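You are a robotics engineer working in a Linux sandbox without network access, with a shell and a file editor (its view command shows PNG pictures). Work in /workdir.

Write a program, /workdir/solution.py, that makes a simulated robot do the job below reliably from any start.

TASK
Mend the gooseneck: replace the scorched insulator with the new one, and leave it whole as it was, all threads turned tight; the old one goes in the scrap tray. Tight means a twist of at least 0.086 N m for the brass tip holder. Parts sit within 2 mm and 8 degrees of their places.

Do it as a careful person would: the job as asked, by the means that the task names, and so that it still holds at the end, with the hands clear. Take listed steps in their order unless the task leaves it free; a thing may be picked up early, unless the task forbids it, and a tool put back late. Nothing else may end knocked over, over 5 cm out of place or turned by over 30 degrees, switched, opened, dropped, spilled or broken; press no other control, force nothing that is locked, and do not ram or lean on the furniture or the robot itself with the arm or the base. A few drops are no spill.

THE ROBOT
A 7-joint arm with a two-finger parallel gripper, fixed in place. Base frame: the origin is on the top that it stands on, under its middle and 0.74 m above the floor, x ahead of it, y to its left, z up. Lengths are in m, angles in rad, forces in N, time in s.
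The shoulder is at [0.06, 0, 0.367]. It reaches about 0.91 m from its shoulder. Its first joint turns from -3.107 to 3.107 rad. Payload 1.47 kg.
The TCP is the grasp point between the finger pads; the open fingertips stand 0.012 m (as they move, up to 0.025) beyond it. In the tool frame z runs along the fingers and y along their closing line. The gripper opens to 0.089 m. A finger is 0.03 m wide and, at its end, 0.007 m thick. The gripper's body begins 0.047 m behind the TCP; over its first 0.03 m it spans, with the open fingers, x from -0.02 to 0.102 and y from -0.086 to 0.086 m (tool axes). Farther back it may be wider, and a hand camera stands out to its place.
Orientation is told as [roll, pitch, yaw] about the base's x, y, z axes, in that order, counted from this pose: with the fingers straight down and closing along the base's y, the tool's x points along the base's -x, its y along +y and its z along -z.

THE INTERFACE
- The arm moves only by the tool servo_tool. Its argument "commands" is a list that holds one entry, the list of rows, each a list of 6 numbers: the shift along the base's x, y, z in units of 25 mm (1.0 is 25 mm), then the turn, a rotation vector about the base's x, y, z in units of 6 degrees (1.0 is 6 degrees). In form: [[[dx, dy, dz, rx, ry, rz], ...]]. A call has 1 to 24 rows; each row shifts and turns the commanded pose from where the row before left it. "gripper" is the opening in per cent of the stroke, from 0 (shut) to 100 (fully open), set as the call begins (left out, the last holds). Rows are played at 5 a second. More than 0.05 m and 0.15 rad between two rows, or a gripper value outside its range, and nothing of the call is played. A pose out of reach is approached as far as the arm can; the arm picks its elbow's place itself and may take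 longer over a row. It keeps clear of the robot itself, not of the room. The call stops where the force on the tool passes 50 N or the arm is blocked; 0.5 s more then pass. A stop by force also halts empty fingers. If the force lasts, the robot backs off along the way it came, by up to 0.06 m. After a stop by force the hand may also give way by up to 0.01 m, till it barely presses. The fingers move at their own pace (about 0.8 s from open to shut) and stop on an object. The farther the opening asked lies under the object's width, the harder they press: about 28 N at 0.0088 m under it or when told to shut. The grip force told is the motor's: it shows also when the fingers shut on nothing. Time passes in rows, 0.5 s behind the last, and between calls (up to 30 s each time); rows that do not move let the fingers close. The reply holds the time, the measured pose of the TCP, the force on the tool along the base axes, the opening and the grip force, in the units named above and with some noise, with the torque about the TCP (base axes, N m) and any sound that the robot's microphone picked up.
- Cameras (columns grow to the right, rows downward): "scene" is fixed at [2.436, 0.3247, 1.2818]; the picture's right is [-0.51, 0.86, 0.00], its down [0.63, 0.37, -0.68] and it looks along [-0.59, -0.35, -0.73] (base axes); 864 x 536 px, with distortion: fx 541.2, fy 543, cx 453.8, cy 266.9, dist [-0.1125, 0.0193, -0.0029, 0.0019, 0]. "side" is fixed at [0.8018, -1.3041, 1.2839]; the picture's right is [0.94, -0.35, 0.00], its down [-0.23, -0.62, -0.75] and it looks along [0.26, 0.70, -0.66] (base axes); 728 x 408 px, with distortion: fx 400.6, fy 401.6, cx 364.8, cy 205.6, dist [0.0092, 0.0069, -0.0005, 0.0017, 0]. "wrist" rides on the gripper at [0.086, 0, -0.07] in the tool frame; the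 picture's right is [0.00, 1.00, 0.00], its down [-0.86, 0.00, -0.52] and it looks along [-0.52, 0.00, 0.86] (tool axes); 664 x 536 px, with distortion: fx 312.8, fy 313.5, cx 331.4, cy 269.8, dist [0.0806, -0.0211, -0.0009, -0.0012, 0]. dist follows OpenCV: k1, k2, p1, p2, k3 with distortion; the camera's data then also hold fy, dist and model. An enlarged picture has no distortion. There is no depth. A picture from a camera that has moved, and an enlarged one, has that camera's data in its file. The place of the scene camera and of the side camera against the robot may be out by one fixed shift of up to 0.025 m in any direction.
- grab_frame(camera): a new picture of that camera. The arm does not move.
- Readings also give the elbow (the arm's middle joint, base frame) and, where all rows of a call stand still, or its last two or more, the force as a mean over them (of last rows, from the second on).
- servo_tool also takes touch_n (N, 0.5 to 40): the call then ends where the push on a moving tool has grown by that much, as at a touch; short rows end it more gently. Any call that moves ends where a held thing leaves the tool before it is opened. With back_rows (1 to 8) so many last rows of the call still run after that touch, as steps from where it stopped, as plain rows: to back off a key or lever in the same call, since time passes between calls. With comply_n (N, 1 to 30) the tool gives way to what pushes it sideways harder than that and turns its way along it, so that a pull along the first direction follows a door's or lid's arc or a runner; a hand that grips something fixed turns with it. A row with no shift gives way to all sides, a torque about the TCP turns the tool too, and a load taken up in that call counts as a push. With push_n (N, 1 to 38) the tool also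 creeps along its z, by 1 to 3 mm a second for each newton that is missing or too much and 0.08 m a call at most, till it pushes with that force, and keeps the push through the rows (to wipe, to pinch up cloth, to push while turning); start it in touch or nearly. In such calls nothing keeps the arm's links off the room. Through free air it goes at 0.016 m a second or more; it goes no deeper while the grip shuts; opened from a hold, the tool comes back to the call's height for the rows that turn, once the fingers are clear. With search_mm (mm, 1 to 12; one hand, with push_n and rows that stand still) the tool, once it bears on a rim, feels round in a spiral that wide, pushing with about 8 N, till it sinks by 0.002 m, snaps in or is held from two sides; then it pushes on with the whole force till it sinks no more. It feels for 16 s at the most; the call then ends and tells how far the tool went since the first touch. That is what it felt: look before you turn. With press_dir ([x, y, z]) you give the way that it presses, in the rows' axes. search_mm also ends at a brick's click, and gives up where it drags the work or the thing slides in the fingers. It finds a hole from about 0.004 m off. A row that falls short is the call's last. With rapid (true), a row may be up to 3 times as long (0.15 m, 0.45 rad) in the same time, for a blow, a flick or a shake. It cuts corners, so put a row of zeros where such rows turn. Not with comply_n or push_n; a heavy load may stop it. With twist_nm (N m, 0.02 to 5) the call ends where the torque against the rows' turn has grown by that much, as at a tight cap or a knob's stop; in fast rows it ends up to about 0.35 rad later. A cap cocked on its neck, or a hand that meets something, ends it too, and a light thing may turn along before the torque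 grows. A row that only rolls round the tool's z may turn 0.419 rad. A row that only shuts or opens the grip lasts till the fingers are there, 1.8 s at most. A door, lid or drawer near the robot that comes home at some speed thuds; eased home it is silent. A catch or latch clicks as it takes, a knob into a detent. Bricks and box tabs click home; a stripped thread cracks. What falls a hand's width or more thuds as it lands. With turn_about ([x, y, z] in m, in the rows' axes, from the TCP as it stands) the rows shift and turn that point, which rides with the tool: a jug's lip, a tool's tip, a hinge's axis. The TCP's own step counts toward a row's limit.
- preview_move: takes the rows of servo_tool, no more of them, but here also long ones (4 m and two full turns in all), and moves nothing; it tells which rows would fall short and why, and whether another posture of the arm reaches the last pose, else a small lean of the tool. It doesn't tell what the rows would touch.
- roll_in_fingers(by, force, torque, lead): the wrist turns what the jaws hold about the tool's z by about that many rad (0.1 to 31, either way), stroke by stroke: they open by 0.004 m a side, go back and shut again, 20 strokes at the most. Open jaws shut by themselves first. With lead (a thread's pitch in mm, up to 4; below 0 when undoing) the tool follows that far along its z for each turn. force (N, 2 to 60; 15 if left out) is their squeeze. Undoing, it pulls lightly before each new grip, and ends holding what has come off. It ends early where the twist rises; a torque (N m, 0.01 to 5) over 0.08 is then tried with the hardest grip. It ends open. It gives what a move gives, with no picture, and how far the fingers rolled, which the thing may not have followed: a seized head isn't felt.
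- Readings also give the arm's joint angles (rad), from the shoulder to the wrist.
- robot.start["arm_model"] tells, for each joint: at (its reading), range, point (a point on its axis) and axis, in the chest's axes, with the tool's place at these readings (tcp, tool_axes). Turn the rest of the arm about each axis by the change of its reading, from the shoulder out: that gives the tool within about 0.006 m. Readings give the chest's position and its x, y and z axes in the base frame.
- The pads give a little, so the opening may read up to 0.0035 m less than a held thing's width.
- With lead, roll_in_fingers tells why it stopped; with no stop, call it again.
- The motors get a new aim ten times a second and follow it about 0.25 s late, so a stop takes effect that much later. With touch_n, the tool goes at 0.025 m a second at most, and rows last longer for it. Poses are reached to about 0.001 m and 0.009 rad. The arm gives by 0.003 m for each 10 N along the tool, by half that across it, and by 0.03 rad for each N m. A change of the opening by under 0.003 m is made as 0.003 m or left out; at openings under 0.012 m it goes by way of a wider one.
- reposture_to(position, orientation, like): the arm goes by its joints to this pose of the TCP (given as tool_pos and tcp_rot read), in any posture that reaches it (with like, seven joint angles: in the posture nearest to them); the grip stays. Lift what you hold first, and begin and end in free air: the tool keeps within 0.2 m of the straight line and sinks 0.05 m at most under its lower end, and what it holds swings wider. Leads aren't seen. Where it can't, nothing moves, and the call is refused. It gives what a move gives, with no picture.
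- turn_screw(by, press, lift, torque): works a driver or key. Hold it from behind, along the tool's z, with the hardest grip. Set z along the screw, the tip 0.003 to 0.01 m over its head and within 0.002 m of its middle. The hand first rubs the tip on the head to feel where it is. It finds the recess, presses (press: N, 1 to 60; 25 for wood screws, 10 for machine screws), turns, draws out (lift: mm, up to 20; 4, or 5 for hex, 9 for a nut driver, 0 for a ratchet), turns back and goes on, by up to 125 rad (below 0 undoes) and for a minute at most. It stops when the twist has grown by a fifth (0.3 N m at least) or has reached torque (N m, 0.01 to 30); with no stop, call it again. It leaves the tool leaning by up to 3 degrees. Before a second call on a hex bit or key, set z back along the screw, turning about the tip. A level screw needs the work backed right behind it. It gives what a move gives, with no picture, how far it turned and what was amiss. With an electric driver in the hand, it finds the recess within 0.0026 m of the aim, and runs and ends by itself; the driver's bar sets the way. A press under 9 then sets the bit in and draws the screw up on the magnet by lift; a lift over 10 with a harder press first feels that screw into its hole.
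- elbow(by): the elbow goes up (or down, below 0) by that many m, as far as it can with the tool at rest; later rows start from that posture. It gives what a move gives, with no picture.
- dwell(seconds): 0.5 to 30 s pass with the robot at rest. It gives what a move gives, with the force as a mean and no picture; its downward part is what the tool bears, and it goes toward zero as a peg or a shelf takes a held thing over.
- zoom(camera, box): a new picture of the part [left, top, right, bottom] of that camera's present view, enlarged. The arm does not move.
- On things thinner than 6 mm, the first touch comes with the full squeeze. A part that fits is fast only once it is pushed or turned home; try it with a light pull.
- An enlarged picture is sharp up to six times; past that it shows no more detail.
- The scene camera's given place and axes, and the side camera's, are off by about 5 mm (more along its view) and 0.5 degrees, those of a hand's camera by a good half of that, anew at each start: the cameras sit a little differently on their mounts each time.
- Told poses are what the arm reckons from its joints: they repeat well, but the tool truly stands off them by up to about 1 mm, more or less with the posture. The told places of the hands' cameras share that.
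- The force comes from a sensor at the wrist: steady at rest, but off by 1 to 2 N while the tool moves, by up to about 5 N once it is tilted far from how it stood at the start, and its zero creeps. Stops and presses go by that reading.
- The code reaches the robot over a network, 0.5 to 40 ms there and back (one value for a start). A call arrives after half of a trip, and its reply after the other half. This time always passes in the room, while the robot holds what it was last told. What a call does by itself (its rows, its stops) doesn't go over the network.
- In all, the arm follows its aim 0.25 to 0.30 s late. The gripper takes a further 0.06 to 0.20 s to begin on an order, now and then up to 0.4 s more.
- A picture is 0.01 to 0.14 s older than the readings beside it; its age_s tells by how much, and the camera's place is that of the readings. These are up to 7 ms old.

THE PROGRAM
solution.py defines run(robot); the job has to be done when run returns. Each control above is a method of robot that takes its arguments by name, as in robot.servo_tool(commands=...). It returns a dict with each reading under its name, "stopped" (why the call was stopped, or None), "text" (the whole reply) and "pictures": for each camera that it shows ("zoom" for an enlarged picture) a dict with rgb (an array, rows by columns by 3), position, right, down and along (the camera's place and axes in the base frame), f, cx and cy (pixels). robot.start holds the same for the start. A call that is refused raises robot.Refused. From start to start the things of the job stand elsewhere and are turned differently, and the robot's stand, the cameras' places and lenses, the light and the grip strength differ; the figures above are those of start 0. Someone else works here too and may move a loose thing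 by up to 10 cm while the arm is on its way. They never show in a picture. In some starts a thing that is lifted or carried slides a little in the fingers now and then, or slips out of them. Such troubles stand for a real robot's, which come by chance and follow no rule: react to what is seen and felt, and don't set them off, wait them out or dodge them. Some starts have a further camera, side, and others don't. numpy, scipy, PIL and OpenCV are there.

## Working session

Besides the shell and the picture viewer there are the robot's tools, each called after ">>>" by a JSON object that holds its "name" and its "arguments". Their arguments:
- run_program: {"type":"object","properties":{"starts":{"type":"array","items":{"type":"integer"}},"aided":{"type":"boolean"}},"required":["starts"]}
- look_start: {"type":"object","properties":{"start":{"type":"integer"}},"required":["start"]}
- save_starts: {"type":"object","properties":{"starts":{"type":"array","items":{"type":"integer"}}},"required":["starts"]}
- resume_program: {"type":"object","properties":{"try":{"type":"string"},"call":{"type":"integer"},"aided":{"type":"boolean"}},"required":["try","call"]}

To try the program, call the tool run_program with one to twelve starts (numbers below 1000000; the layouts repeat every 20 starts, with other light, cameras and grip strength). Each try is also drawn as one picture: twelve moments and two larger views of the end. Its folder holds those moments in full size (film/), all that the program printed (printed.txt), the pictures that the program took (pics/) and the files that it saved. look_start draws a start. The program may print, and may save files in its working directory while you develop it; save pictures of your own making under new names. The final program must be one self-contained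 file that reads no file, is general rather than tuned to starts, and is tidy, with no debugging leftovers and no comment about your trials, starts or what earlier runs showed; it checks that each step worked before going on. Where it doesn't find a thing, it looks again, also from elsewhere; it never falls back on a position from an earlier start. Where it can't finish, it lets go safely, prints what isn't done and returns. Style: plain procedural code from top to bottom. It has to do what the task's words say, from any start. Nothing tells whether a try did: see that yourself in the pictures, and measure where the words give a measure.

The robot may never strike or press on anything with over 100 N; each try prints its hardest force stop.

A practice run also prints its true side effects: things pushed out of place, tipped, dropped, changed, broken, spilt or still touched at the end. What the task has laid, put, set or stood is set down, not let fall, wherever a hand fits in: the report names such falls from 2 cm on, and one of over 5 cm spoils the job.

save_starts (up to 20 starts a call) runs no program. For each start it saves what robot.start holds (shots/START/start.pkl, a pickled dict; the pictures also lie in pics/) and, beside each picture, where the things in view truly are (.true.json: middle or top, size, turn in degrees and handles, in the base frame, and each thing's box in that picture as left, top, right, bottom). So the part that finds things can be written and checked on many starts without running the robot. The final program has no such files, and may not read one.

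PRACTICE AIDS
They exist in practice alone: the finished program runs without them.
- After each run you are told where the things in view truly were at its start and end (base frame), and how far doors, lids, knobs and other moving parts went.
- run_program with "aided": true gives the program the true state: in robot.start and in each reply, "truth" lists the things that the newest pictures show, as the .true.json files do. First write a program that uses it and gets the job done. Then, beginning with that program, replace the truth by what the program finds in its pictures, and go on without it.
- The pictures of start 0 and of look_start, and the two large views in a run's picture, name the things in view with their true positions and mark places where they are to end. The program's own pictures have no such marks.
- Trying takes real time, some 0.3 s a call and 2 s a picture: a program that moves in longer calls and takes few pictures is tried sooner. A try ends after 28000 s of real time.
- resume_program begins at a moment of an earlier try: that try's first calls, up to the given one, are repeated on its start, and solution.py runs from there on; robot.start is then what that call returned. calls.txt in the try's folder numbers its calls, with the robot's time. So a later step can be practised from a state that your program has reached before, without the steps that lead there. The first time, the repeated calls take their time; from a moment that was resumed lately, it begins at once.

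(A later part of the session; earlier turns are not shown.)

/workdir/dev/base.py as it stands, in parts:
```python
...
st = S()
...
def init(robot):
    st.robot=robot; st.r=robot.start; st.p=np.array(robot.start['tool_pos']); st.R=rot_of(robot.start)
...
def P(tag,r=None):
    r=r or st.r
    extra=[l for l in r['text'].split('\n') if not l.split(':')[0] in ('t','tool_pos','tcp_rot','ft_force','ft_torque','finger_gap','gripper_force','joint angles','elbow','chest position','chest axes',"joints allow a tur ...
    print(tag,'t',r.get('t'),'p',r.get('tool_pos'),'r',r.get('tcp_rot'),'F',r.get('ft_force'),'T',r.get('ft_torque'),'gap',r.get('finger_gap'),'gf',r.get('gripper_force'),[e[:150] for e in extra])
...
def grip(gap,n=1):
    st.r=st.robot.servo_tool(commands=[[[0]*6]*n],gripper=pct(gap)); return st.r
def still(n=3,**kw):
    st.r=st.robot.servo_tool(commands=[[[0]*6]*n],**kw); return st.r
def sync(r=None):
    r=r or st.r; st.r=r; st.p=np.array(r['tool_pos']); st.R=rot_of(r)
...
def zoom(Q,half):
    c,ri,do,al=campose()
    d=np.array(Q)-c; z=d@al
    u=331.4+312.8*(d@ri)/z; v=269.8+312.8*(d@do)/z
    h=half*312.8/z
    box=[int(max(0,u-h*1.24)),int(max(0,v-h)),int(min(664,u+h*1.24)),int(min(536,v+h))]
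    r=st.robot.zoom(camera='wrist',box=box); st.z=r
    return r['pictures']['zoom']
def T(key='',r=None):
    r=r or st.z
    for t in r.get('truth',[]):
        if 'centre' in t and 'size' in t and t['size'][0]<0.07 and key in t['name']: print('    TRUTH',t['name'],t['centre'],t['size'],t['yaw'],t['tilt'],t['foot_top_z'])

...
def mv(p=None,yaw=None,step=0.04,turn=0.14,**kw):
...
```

View /workdir/pics/m.png

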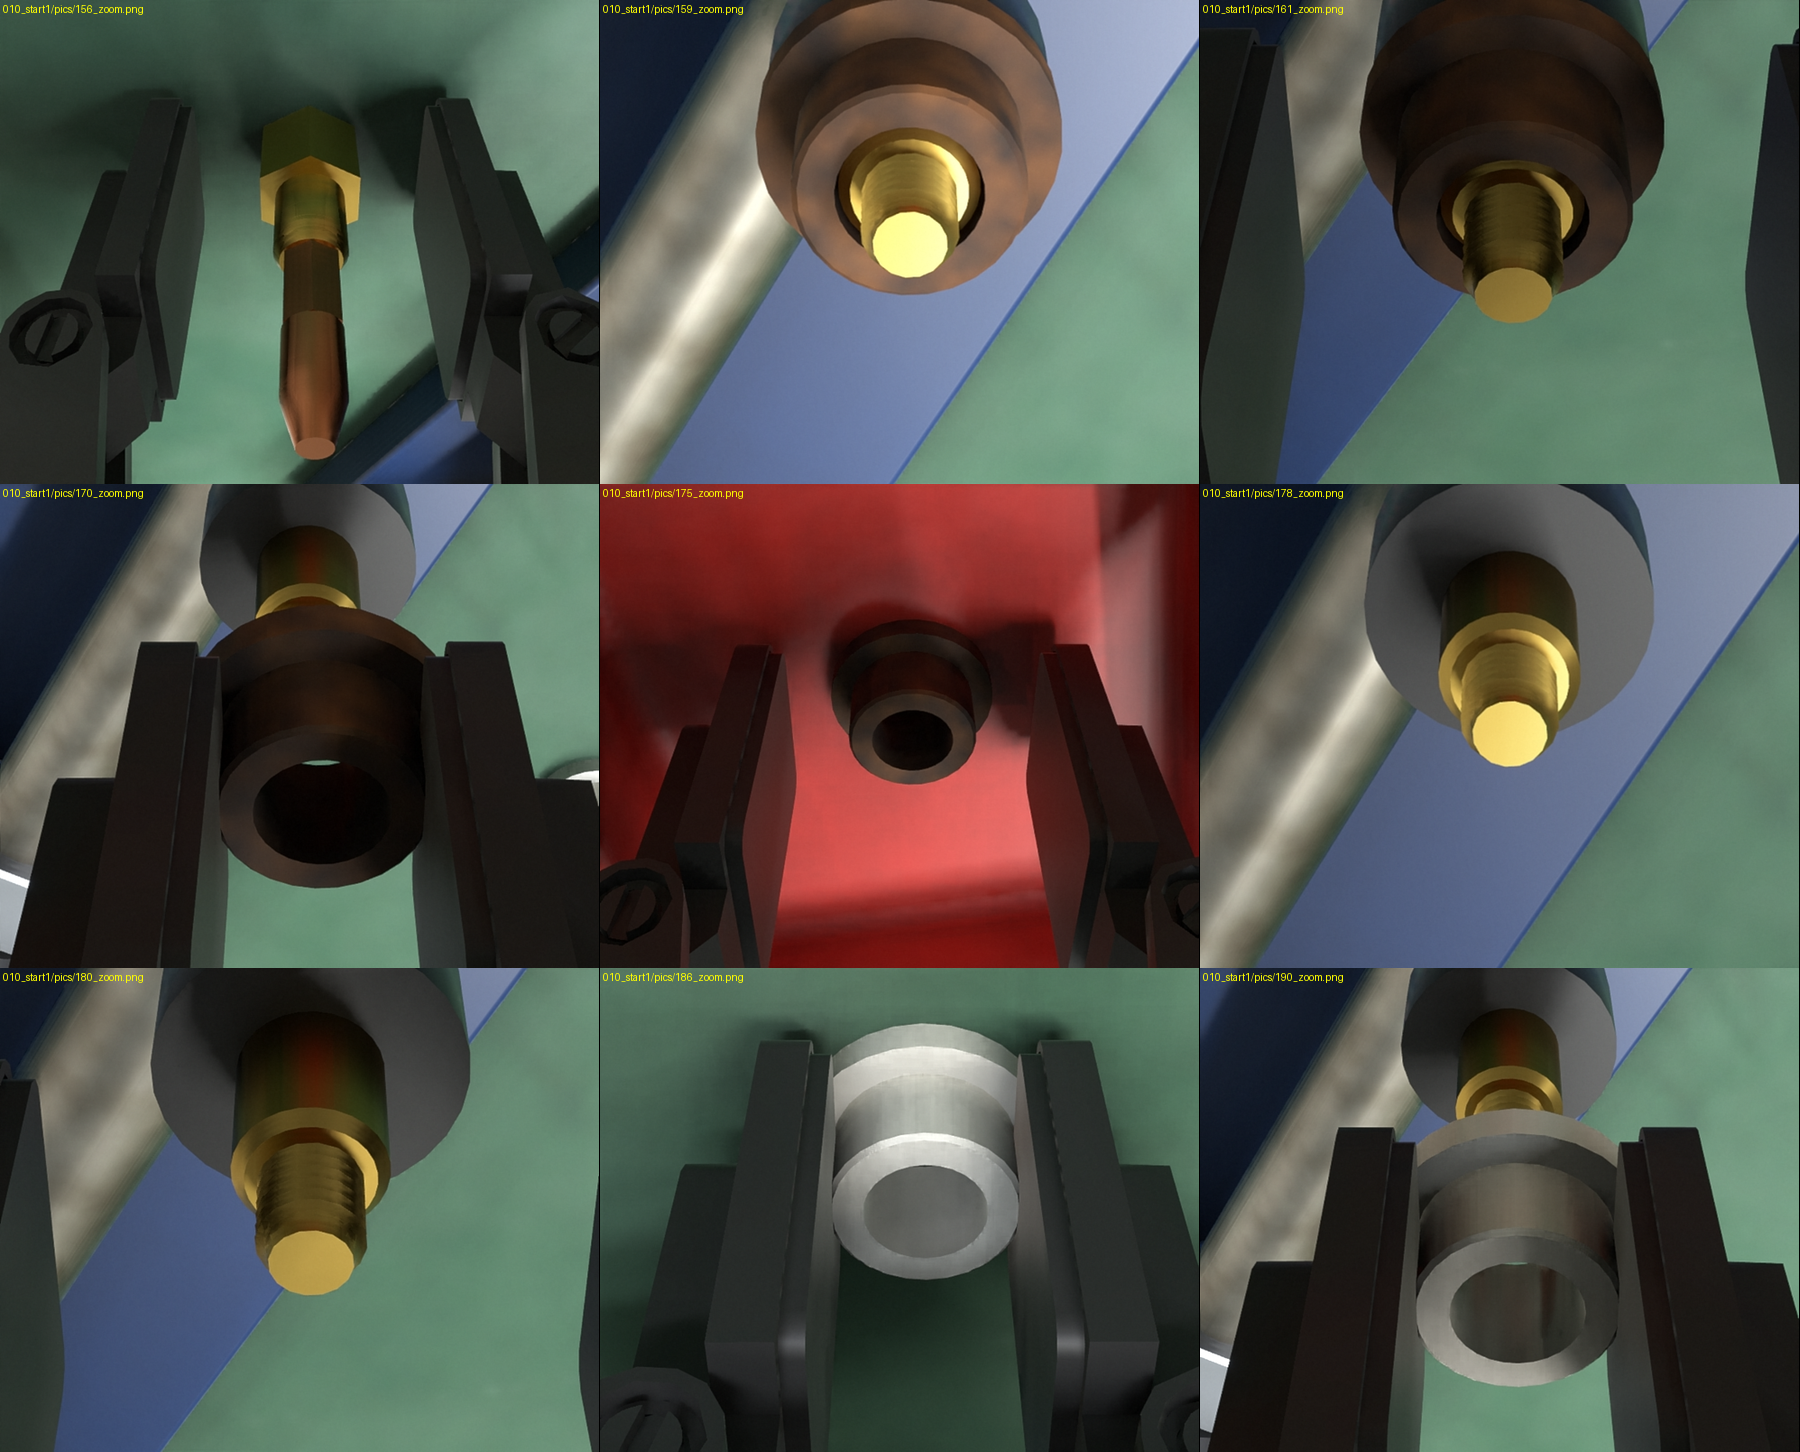

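```bash
cd /workdir; cat dev/base.py > solution.py; cat >> solution.py <<'EOF'
def run(robot):
    init(robot)
    N=np.array([0.23,0.47,0]); Y=np.radians(-100)
    mv(N+[0,0,0.146],step=0.004); P('a')
    for z in (0.14,0.138,0.136,0.134,0.132,0.130,0.128):
        mv(N+[0,0,z],step=0.001,touch_n=8); P('z')
    zoom(N+[0,0,0.112],0.025); T('new')
    grip(0.04); zoom(N+[0,0,0.112],0.025); T('new')
    mv(N+[0,0,0.2])
    A=np.array([0.0605,0.4405,0])
    mv(A+[0,0,0.2]); mv(A+[0,0,0.028]); grip(0); P('hold')
    mv(A+[0,0,0.2]); mv(N+[0,0,0.2]); mv(N+[0,0,0.156])
    zoom(N+[0,0,0.13],0.03); T('hold')
    for z in (0.152,0.150,0.148,0.146,0.144,0.142):
        r=mv(N+[0,0,z],step=0.001,touch_n=4); P('z')
        if r['stopped']: break
    zoom(N+[0,0,0.13],0.03); T('hold')
EOF
```

```text
(no output)
```

>>> {"name": "resume_program", "arguments": {"try": "010_start1", "call": 156, "aided": true}}

```text
start 1: the program ran to its end; ended at 298 s after 24 calls; force stops 0; side effects: ts holder is still touched; picture: runs/011_start1/film.png
truly, at the start (base frame, m): new insulator middle [0.273, 0.331, 0.007], turned -73.0 degrees; brass tip holder middle [0.23, 0.47, 0.142], turned -130.0 degrees; copper gas shroud middle [0.23, 0.47, 0.138], turned -130.0 degrees; scorched insulator middle [0.23, 0.47, 0.107], turned -130.0 degrees; scrap tray top [0.27, 0.63, 0.004], turned 90.0 degrees; leaflet middle [-0.126, 0.442, 0.133], turned 89.0 degrees; torch gooseneck middle [0.166, 0.393, 0.061], turned -130.0 degrees
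truly, at the end (base frame, m): new insulator middle [0.23, 0.469, 0.107], turned 17.0 degrees; gas diffuser middle [0.11, 0.501, 0.008], turned -129.0 degrees; brass tip holder middle [0.23, 0.47, 0.147], turned 50.0 degrees; copper gas shroud middle [0.11, 0.57, 0.034], turned -130.0 degrees; scorched insulator middle [0.271, 0.63, 0.011], turned -130.0 degrees; scrap tray top [0.27, 0.63, 0.004], turned 90.0 degrees; torch gooseneck middle [0.166, 0.393, 0.061], turned -130.0 degrees; scrap tray middle [0.27, 0.63, 0.015], turned 90.0 degrees; leaflet middle [-0.126, 0.442, 0.133], turned 89.0 degrees
truly, parts that move: brown mailer right inner wall turns from 90 (shut) to 0 (open) degrees: 0 at the start, 0 to 0 on the way, 0 at the end; brown mailer right wall top turns from 90 (shut) to 0 (open) degrees: 0 at the start, 0 to 0 on the way, 0 at the end
a t 272.9 p [0.2303, 0.4699, 0.1455] r [-0.002, -0.002, -1.747] F [0.1, -0.2, 0.3] T [0.03, 0.01, -0.03] gap 0.0196 gf 27.8 []
z t 274.7 p [0.2301, 0.4705, 0.1397] r [-0.003, 0.005, -1.745] F [-0.6, 2.8, 0.9] T [0.09, 0.08, -0.02] gap 0.0196 gf 28.0 []
z t 275.9 p [0.23, 0.4705, 0.1378] r [-0.003, 0.005, -1.745] F [-0.7, 3.1, 1.6] T [0.06, 0.05, -0.02] gap 0.0196 gf 28.0 []
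z t 277.0 p [0.2299, 0.4705, 0.1361] r [-0.003, 0.005, -1.743] F [-0.7, 2.7, 1.5] T [0.09, 0.07, -0.02] gap 0.0196 gf 27.9 []
z t 278.2 p [0.2298, 0.4705, 0.1341] r [-0.003, 0.005, -1.743] F [-1.0, 2.5, 1.6] T [0.08, 0.01, -0.02] gap 0.0196 gf 28.0 []
z t 279.4 p [0.2301, 0.4706, 0.1318] r [-0.003, 0.005, -1.743] F [-0.8, 2.4, 1.2] T [0.07, 0.02, -0.02] gap 0.0196 gf 28.0 []
z t 280.5 p [0.2298, 0.4704, 0.1305] r [-0.003, 0.005, -1.743] F [-1.1, 2.4, 1.6] T [0.06, -0.01, -0.01] gap 0.0196 gf 28.0 []
z t 281.7 p [0.2298, 0.4705, 0.1304] r [-0.002, 0.004, -1.745] F [-2.0, 0.3, 6.7] T [-0.04, -0.01, -0.02] gap 0.0196 gf 27.6 []
    TRUTH new insulator [0.23, 0.47, 0.107] [0.027, 0.026, 0.014] 17.0 0 [0.1, 0.114]
    TRUTH new insulator [0.23, 0.47, 0.107] [0.027, 0.026, 0.014] 17.0 0 [0.1, 0.114]
hold t 288.8 p [0.0608, 0.4402, 0.026] r [-0.003, 0.0, -1.745] F [0.0, -0.1, 0.2] T [0.02, -0.01, -0.01] gap 0.0168 gf 27.5 ['mean force: [0.0, -0.08, 0.22]']
    TRUTH brass tip holder [0.23, 0.47, 0.156] [0.017, 0.02, 0.056] 50.0 0 [0.128, 0.184]
z t 294.5 p [0.2306, 0.4698, 0.151] r [-0.002, 0.0, -1.747] F [0.0, -0.3, -0.2] T [0.05, 0.0, -0.02] gap 0.0168 gf 27.8 []
z t 295.6 p [0.2304, 0.4699, 0.149] r [-0.002, 0.0, -1.747] F [0.0, -0.4, -0.3] T [0.06, 0.0, -0.02] gap 0.0168 gf 28.0 []
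z t 296.8 p [0.2303, 0.4699, 0.1466] r [-0.003, 0.0, -1.745] F [-0.4, -0.1, -0.5] T [0.05, 0.04, -0.02] gap 0.0168 gf 28.2 []
z t 298.0 p [0.2298, 0.4698, 0.145] r [-0.002, 0.0, -1.747] F [-0.5, -0.4, -1.2] T [0.06, 0.01, -0.02] gap 0.0168 gf 28.2 ["stopped in row 3: the force on the tool changed by as much as was asked; the commanded pose now lies on the row's line, as far along as the tool got"]
    TRUTH brass tip holder [0.23, 0.47, 0.147] [0.017, 0.02, 0.056] 50.0 0 [0.119, 0.175]
```

```bash
cd /workdir; tail -1 runs/011_start1/calls.txt; cat dev/base.py > solution.py; cat >> solution.py <<'EOF'
def turn(a,n,dz=0,**kw):
    r=st.robot.servo_tool(commands=[[[0,0,dz/n/0.025,0,0,a/n/np.radians(6)]]*n],**kw); st.r=r; return r
def run(robot):
    init(robot)
    N=np.array([0.23,0.47,0]); Y=np.radians(-100)
    L=0.00125/2/np.pi
    turn(2*np.pi/3,6); P('back'); print(st.r['joint angles'])
    still(3,push_n=3); P('push')
    for k in range(7):
        for j in range(2):
            r=turn(-2*np.pi/3,8,dz=-L*2*np.pi/3,twist_nm=0.05); P('cw %d'%k)
            if r['stopped']: break
        zoom(N+[0,0,0.13],0.03); T('hold')
        if r['stopped']: break
        grip(0.028); turn(4*np.pi/3,11); grip(0); P('regrip')
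EOF
```

```text
180 298.0 s zoom
```

>>> {"name": "resume_program", "arguments": {"try": "011_start1", "call": 179, "aided": true}}

```text
start 1: the program ran to its end; ended at 307 s after 5 calls; force stops 0; side effects: ts holder is still touched; picture: runs/012_start1/film.png
truly, at the start (base frame, m): new insulator middle [0.273, 0.331, 0.007], turned -73.0 degrees; brass tip holder middle [0.23, 0.47, 0.142], turned -130.0 degrees; copper gas shroud middle [0.23, 0.47, 0.138], turned -130.0 degrees; scorched insulator middle [0.23, 0.47, 0.107], turned -130.0 degrees; scrap tray top [0.27, 0.63, 0.004], turned 90.0 degrees; leaflet middle [-0.126, 0.442, 0.133], turned 89.0 degrees; torch gooseneck middle [0.166, 0.393, 0.061], turned -130.0 degrees
truly, at the end (base frame, m): new insulator middle [0.23, 0.469, 0.107], turned 17.0 degrees; gas diffuser middle [0.11, 0.501, 0.008], turned -129.0 degrees; brass tip holder middle [0.23, 0.47, 0.146], turned 180.0 degrees; copper gas shroud middle [0.11, 0.57, 0.034], turned -130.0 degrees; scorched insulator middle [0.271, 0.63, 0.011], turned -130.0 degrees; scrap tray top [0.27, 0.63, 0.004], turned 90.0 degrees; torch gooseneck middle [0.166, 0.393, 0.061], turned -130.0 degrees; scrap tray middle [0.27, 0.63, 0.015], turned 90.0 degrees; leaflet middle [-0.126, 0.442, 0.133], turned 89.0 degrees
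back t 299.7 p [0.2296, 0.4702, 0.1454] r [-0.002, 0.005, 0.353] F [-1.0, -1.0, 0.5] T [-0.01, 0.0, -0.01] gap 0.0173 gf 27.8 []
[0.319, 0.63, 0.958, 2.075, -0.721, 0.815, -1.777]
push t 300.9 p [0.2296, 0.4702, 0.1454] r [-0.002, 0.005, 0.351] F [-2.4, -1.3, 2.3] T [0.0, 0.02, -0.04] gap 0.0173 gf 28.2 ['mean force: [-2.37, -1.39, 2.26]']
cw 0 t 303.9 p [0.23, 0.4705, 0.1452] r [-0.004, 0.005, -1.745] F [-1.1, 2.1, 1.5] T [0.02, 0.03, -0.04] gap 0.0173 gf 28.2 []
cw 0 t 306.5 p [0.2303, 0.47, 0.1448] r [-0.002, -0.004, 2.623] F [-0.5, 1.2, 0.5] T [0.03, 0.04, -0.02] gap 0.0168 gf 27.9 ['stopped in row 8: the torque grew by the amount asked; the commanded pose is now the measured one']
    TRUTH brass tip holder [0.23, 0.47, 0.146] [0.017, 0.02, 0.056] 180.0 0 [0.118, 0.174]
```

```bash
cd /workdir; cat dev/base.py > solution.py; cat >> solution.py <<'EOF'
def turn(a,n,dz=0,**kw):
    r=st.robot.servo_tool(commands=[[[0,0,dz/n/0.025,0,0,a/n/np.radians(6)]]*n],**kw); st.r=r; return r
def run(robot):
    init(robot)
    N=np.array([0.23,0.47,0]); Y=np.radians(-100)
    L=0.00125/2/np.pi
    still(3,push_n=3); P('push')
    for j in range(4):
        r=turn(-0.4,2,dz=-L*0.4); P('cw')
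        zoom(N+[0,0,0.13],0.03); T('hold')
    for k in range(3):
        r=robot.roll_in_fingers(by=31,lead=1.25,torque=0.12); sync(r); P('roll'); print(r['joint angles'])
        zoom(N+[0,0,0.13],0.03); T('hold')
        if r['stopped']: break
EOF
```

```text
(no output)
```

>>> {"name": "resume_program", "arguments": {"try": "011_start1", "call": 179, "aided": true}}

```text
start 1: the program ran to its end; ended at 397 s after 13 calls; force stops 0; side effects: none; picture: runs/013_start1/film.png
truly, at the start (base frame, m): new insulator middle [0.273, 0.331, 0.007], turned -73.0 degrees; brass tip holder middle [0.23, 0.47, 0.142], turned -130.0 degrees; copper gas shroud middle [0.23, 0.47, 0.138], turned -130.0 degrees; scorched insulator middle [0.23, 0.47, 0.107], turned -130.0 degrees; scrap tray top [0.27, 0.63, 0.004], turned 90.0 degrees; leaflet middle [-0.126, 0.442, 0.133], turned 89.0 degrees; torch gooseneck middle [0.166, 0.393, 0.061], turned -130.0 degrees
truly, at the end (base frame, m): new insulator middle [0.23, 0.469, 0.107], turned 3.0 degrees; gas diffuser middle [0.11, 0.501, 0.008], turned -129.0 degrees; brass tip holder middle [0.23, 0.47, 0.142], turned 37.0 degrees; copper gas shroud middle [0.11, 0.57, 0.034], turned -130.0 degrees; scorched insulator middle [0.271, 0.63, 0.011], turned -130.0 degrees; scrap tray top [0.27, 0.63, 0.004], turned 90.0 degrees; torch gooseneck middle [0.166, 0.393, 0.061], turned -130.0 degrees; scrap tray middle [0.27, 0.63, 0.015], turned 90.0 degrees; leaflet middle [-0.126, 0.442, 0.133], turned 89.0 degrees
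push t 299.1 p [0.2299, 0.4698, 0.1449] r [-0.002, 0.0, -1.747] F [-1.1, -3.1, 4.4] T [0.02, 0.04, -0.02] gap 0.0168 gf 27.8 ['mean force: [-1.0, -2.64, 3.49]']
cw t 300.1 p [0.2298, 0.4698, 0.1448] r [-0.003, -0.002, -2.14] F [-2.5, -2.5, 4.4] T [0.04, 0.05, 0.0] gap 0.0168 gf 28.3 []
    TRUTH brass tip holder [0.23, 0.47, 0.147] [0.017, 0.02, 0.056] 27.0 0 [0.119, 0.175]
cw t 301.1 p [0.2296, 0.4699, 0.1447] r [-0.002, 0.0, -2.545] F [-2.0, -1.6, 3.3] T [0.01, 0.02, -0.01] gap 0.0168 gf 28.0 []
    TRUTH brass tip holder [0.23, 0.47, 0.147] [0.017, 0.02, 0.056] 4.0 0 [0.119, 0.175]
cw t 302.1 p [0.2296, 0.4701, 0.1446] r [-0.004, -0.002, -2.946] F [-2.5, -1.3, 2.9] T [0.03, 0.01, -0.01] gap 0.0168 gf 28.5 []
    TRUTH brass tip holder [0.23, 0.47, 0.147] [0.017, 0.02, 0.056] -19.0 0 [0.119, 0.175]
cw t 303.1 p [0.2296, 0.4704, 0.1446] r [-0.003, -0.002, 2.941] F [-3.2, -0.4, 2.7] T [0.0, 0.0, -0.02] gap 0.0168 gf 27.4 []
    TRUTH brass tip holder [0.23, 0.47, 0.147] [0.017, 0.02, 0.056] -42.0 0 [0.119, 0.175]
roll t 363.4 p [0.2309, 0.4704, 0.1406] r [0.012, 0.009, 1.012] F [0.2, -0.4, 0.2] T [0.06, 0.02, -0.02] gap 0.0264 gf 0.0 ['mean force: [0.15, -0.32, 0.27]', 'fingers rolled: 17.628', 'strokes: 7']
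[1.768, 0.464, -0.564, 2.1, 0.408, 0.691, 3.06]
    TRUTH brass tip holder [0.231, 0.47, 0.143] [0.017, 0.02, 0.056] 28.0 0 [0.115, 0.171]
roll t 397.1 p [0.2307, 0.4699, 0.1394] r [0.005, -0.009, 2.218] F [0.3, -0.2, 0.4] T [0.04, 0.04, -0.02] gap 0.0264 gf 0.1 ['mean force: [0.25, -0.16, 0.35]', 'fingers rolled: 5.411', 'strokes: 4', 'stopped: the twist at the wrist rose to the torque asked for']
[1.482, 0.407, -0.265, 2.119, 0.192, 0.639, 2.005]
    TRUTH brass tip holder [0.23, 0.47, 0.142] [0.017, 0.02, 0.056] 37.0 0 [0.114, 0.17]
```

```bash
cd /workdir; tail -1 runs/013_start1/calls.txt; cat dev/base.py > solution.py; cat >> solution.py <<'EOF'
def turn(a,n,dz=0,**kw):
    r=st.robot.servo_tool(commands=[[[0,0,dz/n/0.025,0,0,a/n/np.radians(6)]]*n],**kw); st.r=r; return r
def tz():
    v=[robot_.grab for _ in []]
def run(robot):
    init(robot)
    N=np.array([0.23,0.47,0])
    mv(st.p+[0,0,0.002]); P('open')
    grip(0); P('grip')
    for j in range(36):
        r=turn(-0.02,1); print(j, r['tcp_rot'][2], r['ft_torque'][2], r['finger_gap'], r['ft_force'], r.get('heard'))
        if j%9==8: zoom(N+[0,0,0.13],0.03); T('hold')
EOF
```

```text
192 397.1 s zoom
```

>>> {"name": "resume_program", "arguments": {"try": "013_start1", "call": 191, "aided": true}}

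```text
start 1: the program ran to its end; ended at 427 s after 42 calls; force stops 0; side effects: ts holder is still touched; picture: runs/014_start1/film.png
truly, at the start (base frame, m): new insulator middle [0.273, 0.331, 0.007], turned -73.0 degrees; brass tip holder middle [0.23, 0.47, 0.142], turned -130.0 degrees; copper gas shroud middle [0.23, 0.47, 0.138], turned -130.0 degrees; scorched insulator middle [0.23, 0.47, 0.107], turned -130.0 degrees; scrap tray top [0.27, 0.63, 0.004], turned 90.0 degrees; leaflet middle [-0.126, 0.442, 0.133], turned 89.0 degrees; torch gooseneck middle [0.166, 0.393, 0.061], turned -130.0 degrees
truly, at the end (base frame, m): new insulator middle [0.23, 0.469, 0.107], turned 1.0 degrees; gas diffuser middle [0.11, 0.501, 0.008], turned -129.0 degrees; brass tip holder middle [0.231, 0.47, 0.142], turned 23.0 degrees; copper gas shroud middle [0.11, 0.57, 0.034], turned -130.0 degrees; scorched insulator middle [0.271, 0.63, 0.011], turned -130.0 degrees; scrap tray top [0.27, 0.63, 0.004], turned 90.0 degrees; torch gooseneck middle [0.166, 0.393, 0.061], turned -130.0 degrees; scrap tray middle [0.27, 0.63, 0.015], turned 90.0 degrees; leaflet middle [-0.126, 0.442, 0.133], turned 89.0 degrees
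open t 398.0 p [0.2308, 0.4699, 0.1415] r [0.0, -0.002, 2.218] F [0.3, 0.0, 0.2] T [0.03, 0.04, -0.02] gap 0.0264 gf 0.1 []
grip t 399.2 p [0.2308, 0.4698, 0.1414] r [0.0, -0.002, 2.218] F [-0.2, -0.5, 0.3] T [0.04, 0.05, -0.05] gap 0.0168 gf 27.8 ['mean force: [-0.04, -0.24, 0.39]']
0 2.208 0.19 0.0168 [0.0, -0.3, 0.2] None
1 2.185 0.18 0.0173 [0.3, -0.2, 0.4] None
2 2.173 0.2 0.0173 [0.3, -0.4, 0.4] None
3 2.152 0.19 0.0173 [0.4, -0.2, 0.3] None
4 2.135 0.26 0.0173 [0.6, -0.4, 0.4] None
5 2.114 0.26 0.0173 [0.5, -0.2, 0.1] None
6 2.096 0.21 0.0173 [0.5, -0.1, 0.0] None
7 2.075 0.29 0.0173 [0.3, 0.1, 0.0] None
8 2.054 0.4 0.0173 [0.3, -0.1, 0.1] None
    TRUTH brass tip holder [0.23, 0.47, 0.142] [0.017, 0.02, 0.056] 30.0 0 [0.114, 0.17]
9 2.037 0.31 0.0173 [0.1, 0.1, 0.0] None
10 2.012 0.42 0.0173 [0.4, 0.0, 0.2] None
11 1.996 0.43 0.0173 [0.4, -0.3, 0.3] None
12 1.97 0.35 0.0175 [0.3, 0.3, 0.0] None
13 1.95 0.33 0.0175 [0.6, 0.0, 0.1] None
14 1.934 0.35 0.018 [0.6, 0.0, 0.0] None
15 1.913 0.27 0.018 [0.5, 0.3, 0.0] None
16 1.89 0.35 0.018 [0.2, -0.1, 0.3] None
17 1.873 0.33 0.018 [0.0, 0.2, 0.1] None
    TRUTH brass tip holder [0.23, 0.47, 0.142] [0.017, 0.02, 0.056] 25.0 0 [0.114, 0.17]
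18 1.854 0.33 0.0184 [0.1, -0.1, 0.3] None
19 1.834 0.31 0.0184 [0.0, -0.3, 0.1] None
20 1.812 0.23 0.0184 [0.2, -0.1, 0.2] None
21 1.794 0.31 0.0187 [0.3, 0.0, 0.3] None
22 1.775 0.23 0.0187 [0.6, -0.3, 0.1] None
23 1.752 0.3 0.0187 [0.7, 0.1, 0.0] None
24 1.733 0.25 0.0187 [1.2, 2.1, -0.1] None
25 1.71 0.24 0.0192 [0.6, -0.1, 0.3] None
26 1.691 0.27 0.0192 [0.5, -0.1, 0.4] None
    TRUTH brass tip holder [0.231, 0.47, 0.142] [0.017, 0.02, 0.056] 24.0 0 [0.114, 0.17]
27 1.67 0.24 0.0192 [1.1, 2.1, 0.3] None
28 1.651 0.19 0.0192 [0.2, -0.3, 0.6] None
29 1.627 0.24 0.0192 [0.1, 0.0, 0.1] None
30 1.606 0.21 0.0192 [0.3, -0.2, 0.2] None
31 1.59 0.24 0.0196 [0.5, -0.2, 0.3] None
32 1.569 0.2 0.0196 [0.6, 0.1, -0.1] None
33 1.546 0.13 0.0196 [0.4, -0.4, 0.1] None
34 1.527 0.19 0.0196 [0.5, 0.0, 0.1] None
35 1.508 0.16 0.0196 [0.2, -0.3, 0.1] None
    TRUTH brass tip holder [0.231, 0.47, 0.142] [0.017, 0.02, 0.056] 23.0 0 [0.114, 0.17]
```

```bash
cd /workdir; cat dev/base.py > solution.py; cat >> solution.py <<'EOF'
def run(robot):
    init(robot)
    N=np.array([0.23,0.47,0]); Y=-np.pi/2
    grip(0.04); mv(N+[0,0,0.21]); mv(yaw=Y)
    A=np.array([0.11,0.501,0])
    mv(A+[0,0,0.21],np.pi); mv(A+[0,0,0.0285]); grip(0); P('diff')
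    mv(A+[0,0,0.21]); mv(N+[0,0,0.21],Y); 
    zoom(N+[0,0,0.18],0.03); T('diff')
    for z in (0.19,0.18,0.172,0.168,0.164,0.16,0.156,0.154):
        r=mv(N+[0,0,z],step=0.002,touch_n=5); P('z')
        if r['stopped']: break
    grip(0.05); zoom(N+[0,0,0.135],0.03); T('diff')
    mv(N+[0,0,0.24])
    A=np.array([0.11,0.57,0])
    mv(A+[0,0,0.24]); mv(A+[0,0,0.044]); grip(0); P('shroud')
    mv(A+[0,0,0.225]); mv(N+[0,0,0.225]); 
    for z in (0.2,0.185,0.175,0.165,0.158,0.154,0.152,0.150,0.148,0.146,0.144,0.142,0.140):
        r=mv(N+[0,0,z],step=0.002,touch_n=25); P('z')
        if r['stopped'] or r['ft_force'][2]>20: break
    zoom(N+[0,0,0.135],0.04); T('shr')
    grip(0.05); mv(N+[0,0,0.24]); zoom(N+[0,0,0.135],0.04); T()
EOF
```

```text
(no output)
```

>>> {"name": "resume_program", "arguments": {"try": "013_start1", "call": 191, "aided": true}}

```text
start 1: the program ran to its end; ended at 457 s after 42 calls; force stops 0; side effects: none; picture: runs/015_start1/film.png
truly, at the start (base frame, m): new insulator middle [0.273, 0.331, 0.007], turned -73.0 degrees; brass tip holder middle [0.23, 0.47, 0.142], turned -130.0 degrees; copper gas shroud middle [0.23, 0.47, 0.138], turned -130.0 degrees; scorched insulator middle [0.23, 0.47, 0.107], turned -130.0 degrees; scrap tray top [0.27, 0.63, 0.004], turned 90.0 degrees; leaflet middle [-0.126, 0.442, 0.133], turned 89.0 degrees; torch gooseneck middle [0.166, 0.393, 0.061], turned -130.0 degrees
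truly, at the end (base frame, m): new insulator middle [0.23, 0.469, 0.107], turned 3.0 degrees; brass tip holder middle [0.23, 0.47, 0.142], turned 37.0 degrees; copper gas shroud middle [0.23, 0.47, 0.138], turned -133.0 degrees; scorched insulator middle [0.271, 0.63, 0.011], turned -130.0 degrees; scrap tray top [0.27, 0.63, 0.004], turned 90.0 degrees; torch gooseneck middle [0.166, 0.393, 0.061], turned -130.0 degrees; scrap tray middle [0.27, 0.63, 0.015], turned 90.0 degrees; leaflet middle [-0.126, 0.442, 0.133], turned 89.0 degrees
e row's line, as far along as the tool got"]
    TRUTH gas diffuser [0.23, 0.47, 0.136] [0.019, 0.018, 0.016] -39.0 0 [0.128, 0.144]
shroud t 431.7 p [0.1095, 0.5697, 0.0448] r [-0.005, 0.002, -1.567] F [0.1, -0.3, 0.3] T [0.07, -0.01, -0.03] gap 0.0264 gf 28.0 ['mean force: [0.2, -0.29, 0.34]']
z t 437.9 p [0.2298, 0.4699, 0.2012] r [-0.004, 0.002, -1.567] F [0.1, 0.0, -0.9] T [0.02, 0.02, -0.02] gap 0.0264 gf 27.6 []
z t 440.1 p [0.2295, 0.47, 0.1856] r [-0.005, 0.0, -1.567] F [0.2, -0.2, -0.7] T [0.04, 0.02, -0.01] gap 0.0264 gf 28.4 []
z t 441.8 p [0.2296, 0.4699, 0.1761] r [-0.004, 0.002, -1.567] F [-0.1, -0.2, -1.1] T [0.05, -0.01, -0.02] gap 0.0264 gf 27.5 []
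z t 443.6 p [0.2296, 0.4697, 0.1657] r [-0.004, 0.002, -1.567] F [0.0, 0.2, -0.6] T [-0.01, -0.02, -0.01] gap 0.0264 gf 28.2 []
z t 445.1 p [0.2296, 0.4697, 0.1586] r [-0.004, 0.0, -1.567] F [0.1, -0.1, -0.3] T [0.06, 0.01, -0.02] gap 0.0264 gf 27.6 []
z t 446.2 p [0.23, 0.4694, 0.1547] r [-0.005, 0.0, -1.567] F [0.4, -0.2, -1.1] T [0.04, -0.02, -0.02] gap 0.0264 gf 28.1 []
z t 448.0 p [0.2297, 0.4689, 0.1525] r [-0.004, 0.004, -1.567] F [0.4, 0.9, -1.1] T [0.04, -0.03, -0.02] gap 0.0264 gf 27.9 []
z t 448.9 p [0.2301, 0.4695, 0.1504] r [-0.004, 0.0, -1.567] F [0.4, 0.0, -0.5] T [0.03, -0.02, -0.02] gap 0.0264 gf 27.8 []
z t 449.9 p [0.2302, 0.4697, 0.1503] r [-0.004, 0.004, -1.567] F [0.1, -0.2, 3.3] T [0.05, 0.0, -0.02] gap 0.0264 gf 28.0 []
z t 450.8 p [0.2303, 0.4698, 0.1502] r [-0.004, 0.004, -1.567] F [-0.5, -2.1, 7.2] T [-0.04, 0.03, -0.02] gap 0.0264 gf 28.0 []
z t 451.8 p [0.2302, 0.4699, 0.1502] r [-0.002, 0.004, -1.569] F [0.1, -3.5, 9.5] T [-0.07, 0.01, -0.02] gap 0.0264 gf 27.8 []
z t 452.8 p [0.2302, 0.4704, 0.1498] r [-0.003, 0.003, -1.567] F [-1.2, -4.5, 12.5] T [-0.08, 0.08, 0.0] gap 0.0264 gf 27.8 []
z t 453.5 p [0.2304, 0.4707, 0.1483] r [-0.002, 0.003, -1.566] F [-0.4, -6.1, 14.9] T [-0.12, 0.05, 0.08] gap 0.026 gf 28.2 ['heard: snap']
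    TRUTH copper gas shroud [0.231, 0.471, 0.138] [0.027, 0.027, 0.068] -133.0 2 [0.104, 0.173]
    TRUTH new insulator [0.23, 0.469, 0.107] [0.027, 0.026, 0.014] 3.0 0 [0.1, 0.114]
    TRUTH gas diffuser [0.23, 0.47, 0.136] [0.019, 0.018, 0.016] -40.0 0 [0.128, 0.144]
    TRUTH brass tip holder [0.23, 0.47, 0.142] [0.017, 0.02, 0.056] 37.0 0 [0.114, 0.17]
    TRUTH copper gas shroud [0.23, 0.47, 0.138] [0.027, 0.027, 0.068] -133.0 0 [0.104, 0.172]
    TRUTH scorched insulator [0.271, 0.63, 0.011] [0.027, 0.026, 0.014] -130.0 0 [0.004, 0.018]
```

```bash
cd /workdir; D=$(ls -d runs/* | tail -1); head -c 1500 $D/printed.txt
```

```text
diff t 407.4 p [0.1097, 0.5015, 0.0296] r [0.002, 0.002, -3.138] F [0.0, 0.6, 2.4] T [0.04, 0.05, -0.01] gap 0.0187 gf 27.8 ['mean force: [0.12, 0.09, 2.55]']
    TRUTH gas diffuser [0.229, 0.469, 0.188] [0.019, 0.018, 0.016] -39.0 0 [0.18, 0.196]
z t 415.3 p [0.2294, 0.4705, 0.1896] r [0.003, 0.0, -1.569] F [0.3, -0.2, 0.2] T [0.05, 0.04, -0.02] gap 0.0187 gf 27.7 []
z t 417.0 p [0.2296, 0.4704, 0.1791] r [0.003, 0.0, -1.569] F [0.3, -0.3, 0.1] T [0.07, 0.04, -0.01] gap 0.0187 gf 27.8 []
z t 418.6 p [0.2297, 0.4707, 0.1713] r [0.003, 0.0, -1.569] F [0.0, -0.2, 0.1] T [0.04, -0.01, -0.01] gap 0.0187 gf 28.2 []
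z t 419.5 p [0.2298, 0.4703, 0.1678] r [0.003, 0.0, -1.569] F [0.4, 0.0, 0.2] T [0.04, 0.0, -0.01] gap 0.0187 gf 27.9 []
z t 420.7 p [0.2299, 0.4704, 0.1634] r [0.003, 0.0, -1.569] F [0.4, -0.3, 0.2] T [0.06, 0.04, -0.02] gap 0.0187 gf 27.6 []
z t 421.9 p [0.2298, 0.4704, 0.159] r [0.003, 0.0, -1.569] F [0.3, -0.2, 0.3] T [0.05, 0.03, -0.01] gap 0.0187 gf 28.0 []
z t 423.0 p [0.23, 0.4707, 0.1573] r [0.003, 0.002, -1.569] F [-0.2, -1.0, 3.1] T [0.07, 0.02, -0.01] gap 0.0187 gf 27.4 []
z t 424.3 p [0.2301, 0.4707, 0.1573] r [0.003, 0.0, -1.569] F [-0.1, -0.6, 0.7] T [0.06, 0.0, -0.01] gap 0.0187 gf 27.7 ["stopped in row 2: the force on the tool changed by as much as was asked; the commanded pose now lies on the row's line, as far along as the tool got"]
    TRUTH gas diffuser [0.23, 0.47, 0.136] [0.019, 0.018, 0.016] -39.0 0 [0.128, 0.144]
shroud t 431.7 p [0.1095, 0.569
```

```bash
cd /workdir; cat > dev/aided.py <<'EOF'
import numpy as np
from scipy.spatial.transform import Rotation as Rot
R0 = np.diag([-1.0, 1.0, -1.0])
class S: pass
st = S()
def wrap(a): return (a+np.pi)%(2*np.pi)-np.pi
def az(p): return np.arctan2(p[1],p[0]-0.06)
def rot_of(r): return Rot.from_euler('xyz', r['tcp_rot']).as_matrix() @ R0
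def V(x,y,z): return np.array([x,y,z],float)
def at(p,z): return V(p[0],p[1],z)
def note(r,tag=''):
    st.r=r
    p=np.array(r['tool_pos']); R=rot_of(r)
    for t in r.get('truth',[]):
        if 'centre' in t and 'size' in t:
            o=st.th.get(t['name'])
            if t['name']!=st.held and o and (np.linalg.norm(np.array(o['centre'])-t['centre'])>0.0025 or abs(o['tilt']-t['tilt'])>3): print('   MOVED',r.get('t'),t['name'],o['centre'],'->',t['centre'],t['tilt'],'tool',p)
            st.th[t['name']]=t
            if t['name']==st.held:
                rel=R.T@(np.array(t['centre'])-p)*1000
                if st.rel is None or np.linalg.norm(rel-st.rel[0])>1.7 or abs(t['tilt']-st.rel[1])>1:
                    print('   HELD' if st.rel is None else '   SLID',r.get('t'),tag,t['name'],np.round(rel,1),'tilt',t['tilt'],'gap',r.get('finger_gap'),'tool',p); st.rel=(rel,t['tilt'])
    if r.get('heard'): print('   heard',r['heard'],r['t'])
    if r['stopped'] and 'as much as' not in r['stopped']: print('   stopped',r['t'],r['stopped'])
    return r
def servo(rows,**kw): return note(st.robot.servo_tool(commands=[rows],**kw))
def mv(p=None,yaw=None,step=0.04,turn=0.14,**kw):
    cur=np.array(st.r['tool_pos']); R=rot_of(st.r); y0=np.arctan2(-R[0,1],R[1,1])
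    p=cur if p is None else p
    dy=0
    if yaw is not None:
        q=st.r['joint angles'][6]+wrap(az(p)-az(cur)); dy=q-wrap(q-(yaw-y0))
    d=p-cur
    n=max(1,int(np.ceil(max(np.linalg.norm(d)/step,abs(dy)/turn))))
    rows=[list(d/n/0.025)+[0,0,dy/n/np.radians(6)] for i in range(n)]
    while rows:
        r=servo(rows[:24],**kw); rows=rows[24:]
        if 'out of reach' in r['text']: raise RuntimeError(r['text'])
        if r['stopped']: break
    return r
def grip(g): return servo([[0]*6],gripper=g/0.0888*100)
def look(): return note(st.robot.grab_frame(camera='wrist'))
def hold(name):
    st.held=name; st.rel=None; r=grip(0); print('grip',name,r['t'],r['finger_gap']); look()
def release(g=0.045):
    st.held=None; grip(g)
def pos(name): return np.array(st.th[name]['centre'])
def lost(): 
    if st.r['finger_gap']<0.012:
        look(); print('LOST',st.held,st.th[st.held]); st.robot.dwell(seconds=2); look(); print('LOST',st.held,st.th[st.held]); return True
def park(A,z,Y,H=0.225):
    mv(at(st.r['tool_pos'],H),step=0.015)
    if lost(): return False
    mv(at(A,H),Y,step=0.03)
    if lost(): return False
    mv(at(A,z+0.012),step=0.03); mv(at(A,z-0.006),step=0.002,touch_n=2)
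    if lost(): return False
    release(); mv(at(A,H)); return True
def fetch(name,z,Y,N,YN,H=0.225):
    mv(at(pos(name),H),Y); look(); mv(at(pos(name),0.1)); look(); mv(at(pos(name),z),step=0.02); hold(name)
    if lost(): return False
    mv(at(st.r['tool_pos'],H),step=0.03)
    if lost(): return False
    mv(at(N,H),YN,step=0.03)
    if lost(): return False
    look(); e=pos(name)-st.r['tool_pos']; st.e=at(e,0); return True
SH,DI,HO,OLD,NEW='copper gas shroud','gas diffuser','brass tip holder','scorched insulator','new insulator'
def run(robot):
    st.robot=robot; st.th={}; st.held=None; note(robot.start)
    tray=[t for t in robot.start['truth'] if t['name']=='scrap tray'][0]
    b=np.radians(tray['yaw']); al=V(np.cos(b),np.sin(b),0); fr=V(np.sin(b),-np.cos(b),0)
    tray=np.array(tray.get('top',tray.get('centre')))
    N=pos(SH); Y=b-np.pi/2-np.radians(100)
    mv(at(st.r['tool_pos'],0.35)); mv(at(N,0.33),Y,gripper=55); look(); N=pos(SH)
    A1=N-0.12*fr+0.14*al; A2=N-0.12*fr+0.05*al; A3=N-0.16*fr-0.04*al
    mv(at(N,0.148),step=0.03); hold(SH); mv(at(N,0.16),step=0.002)
    if not park(A1,0.044,Y): return
    mv(at(N,0.225)); look(); mv(at(N,0.157),step=0.03); hold(DI)
    if not park(A2,0.029,Y): return
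    mv(at(N,0.225)); mv(at(N,0.142),step=0.03); look()
    st.held=HO; st.rel=None
    for i in range(4):
        r=note(robot.roll_in_fingers(by=-31,lead=-1.25,force=20)); print(r['fingers rolled'],r['joint angles'])
        if r['stopped']: break
    st.rel=None; look()
    mv(at(st.r['tool_pos'],0.2),step=0.01); mv(yaw=Y)
    if not park(A3,0.028,Y): return
    mv(at(N,0.225)); mv(at(N,0.131),step=0.03); hold(OLD)
    if not park(tray,0.035,Y): return
    d=pos(NEW)-N; Yn=b-np.pi/2+np.pi*(1 if abs(wrap(np.arctan2(d[1],d[0])-b+np.pi/2))<0.7 else 1-0.22)
    if not fetch(NEW,0.031,Yn,N,Y): return
    mv(at(N-st.e,0.16)); mv(at(N-st.e,0.125),step=0.002,touch_n=6); print('new',st.r['tool_pos'],st.th[NEW]['centre']); release(); mv(at(N,0.225))
    if not fetch(HO,0.028,Y,N,Y): return
    mv(at(N-st.e,0.16)); mv(at(N-st.e,0.14),step=0.002,touch_n=4); print('holder',st.r['tool_pos'],st.th[HO]['centre'])
    servo([[0]*6]*3,push_n=3); servo([[0,0,-0.0016,0,0,-2]]*8); st.held=None
    for i in range(4):
        r=note(robot.roll_in_fingers(by=31,lead=1.25,torque=0.1)); print(r['fingers rolled'],r['joint angles'])
        if r['stopped']: break
    look(); print(st.th[HO]); release(); mv(at(N,0.225)); mv(yaw=Y)
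    if not fetch(DI,0.029,Y,N,Y): return
    mv(at(N-st.e,0.205)); mv(at(N-st.e,0.152),step=0.003,touch_n=4); print('diff',st.r['tool_pos'],st.th[DI]['centre']); release(0.05); mv(at(N,0.225))
    if not fetch(SH,0.044,Y,N,Y): return
    mv(at(N-st.e,0.16),step=0.004,touch_n=6); r=mv(at(N-st.e,0.137),step=0.001,touch_n=22); print('shroud',r['tool_pos'],r['ft_force'],st.th[SH]['centre']); release(0.05); mv(at(N,0.3)); look()
    for n in (SH,DI,HO,OLD,NEW): print(st.th[n])
EOF
cp dev/aided.py solution.py
```

```text
(no output)
```

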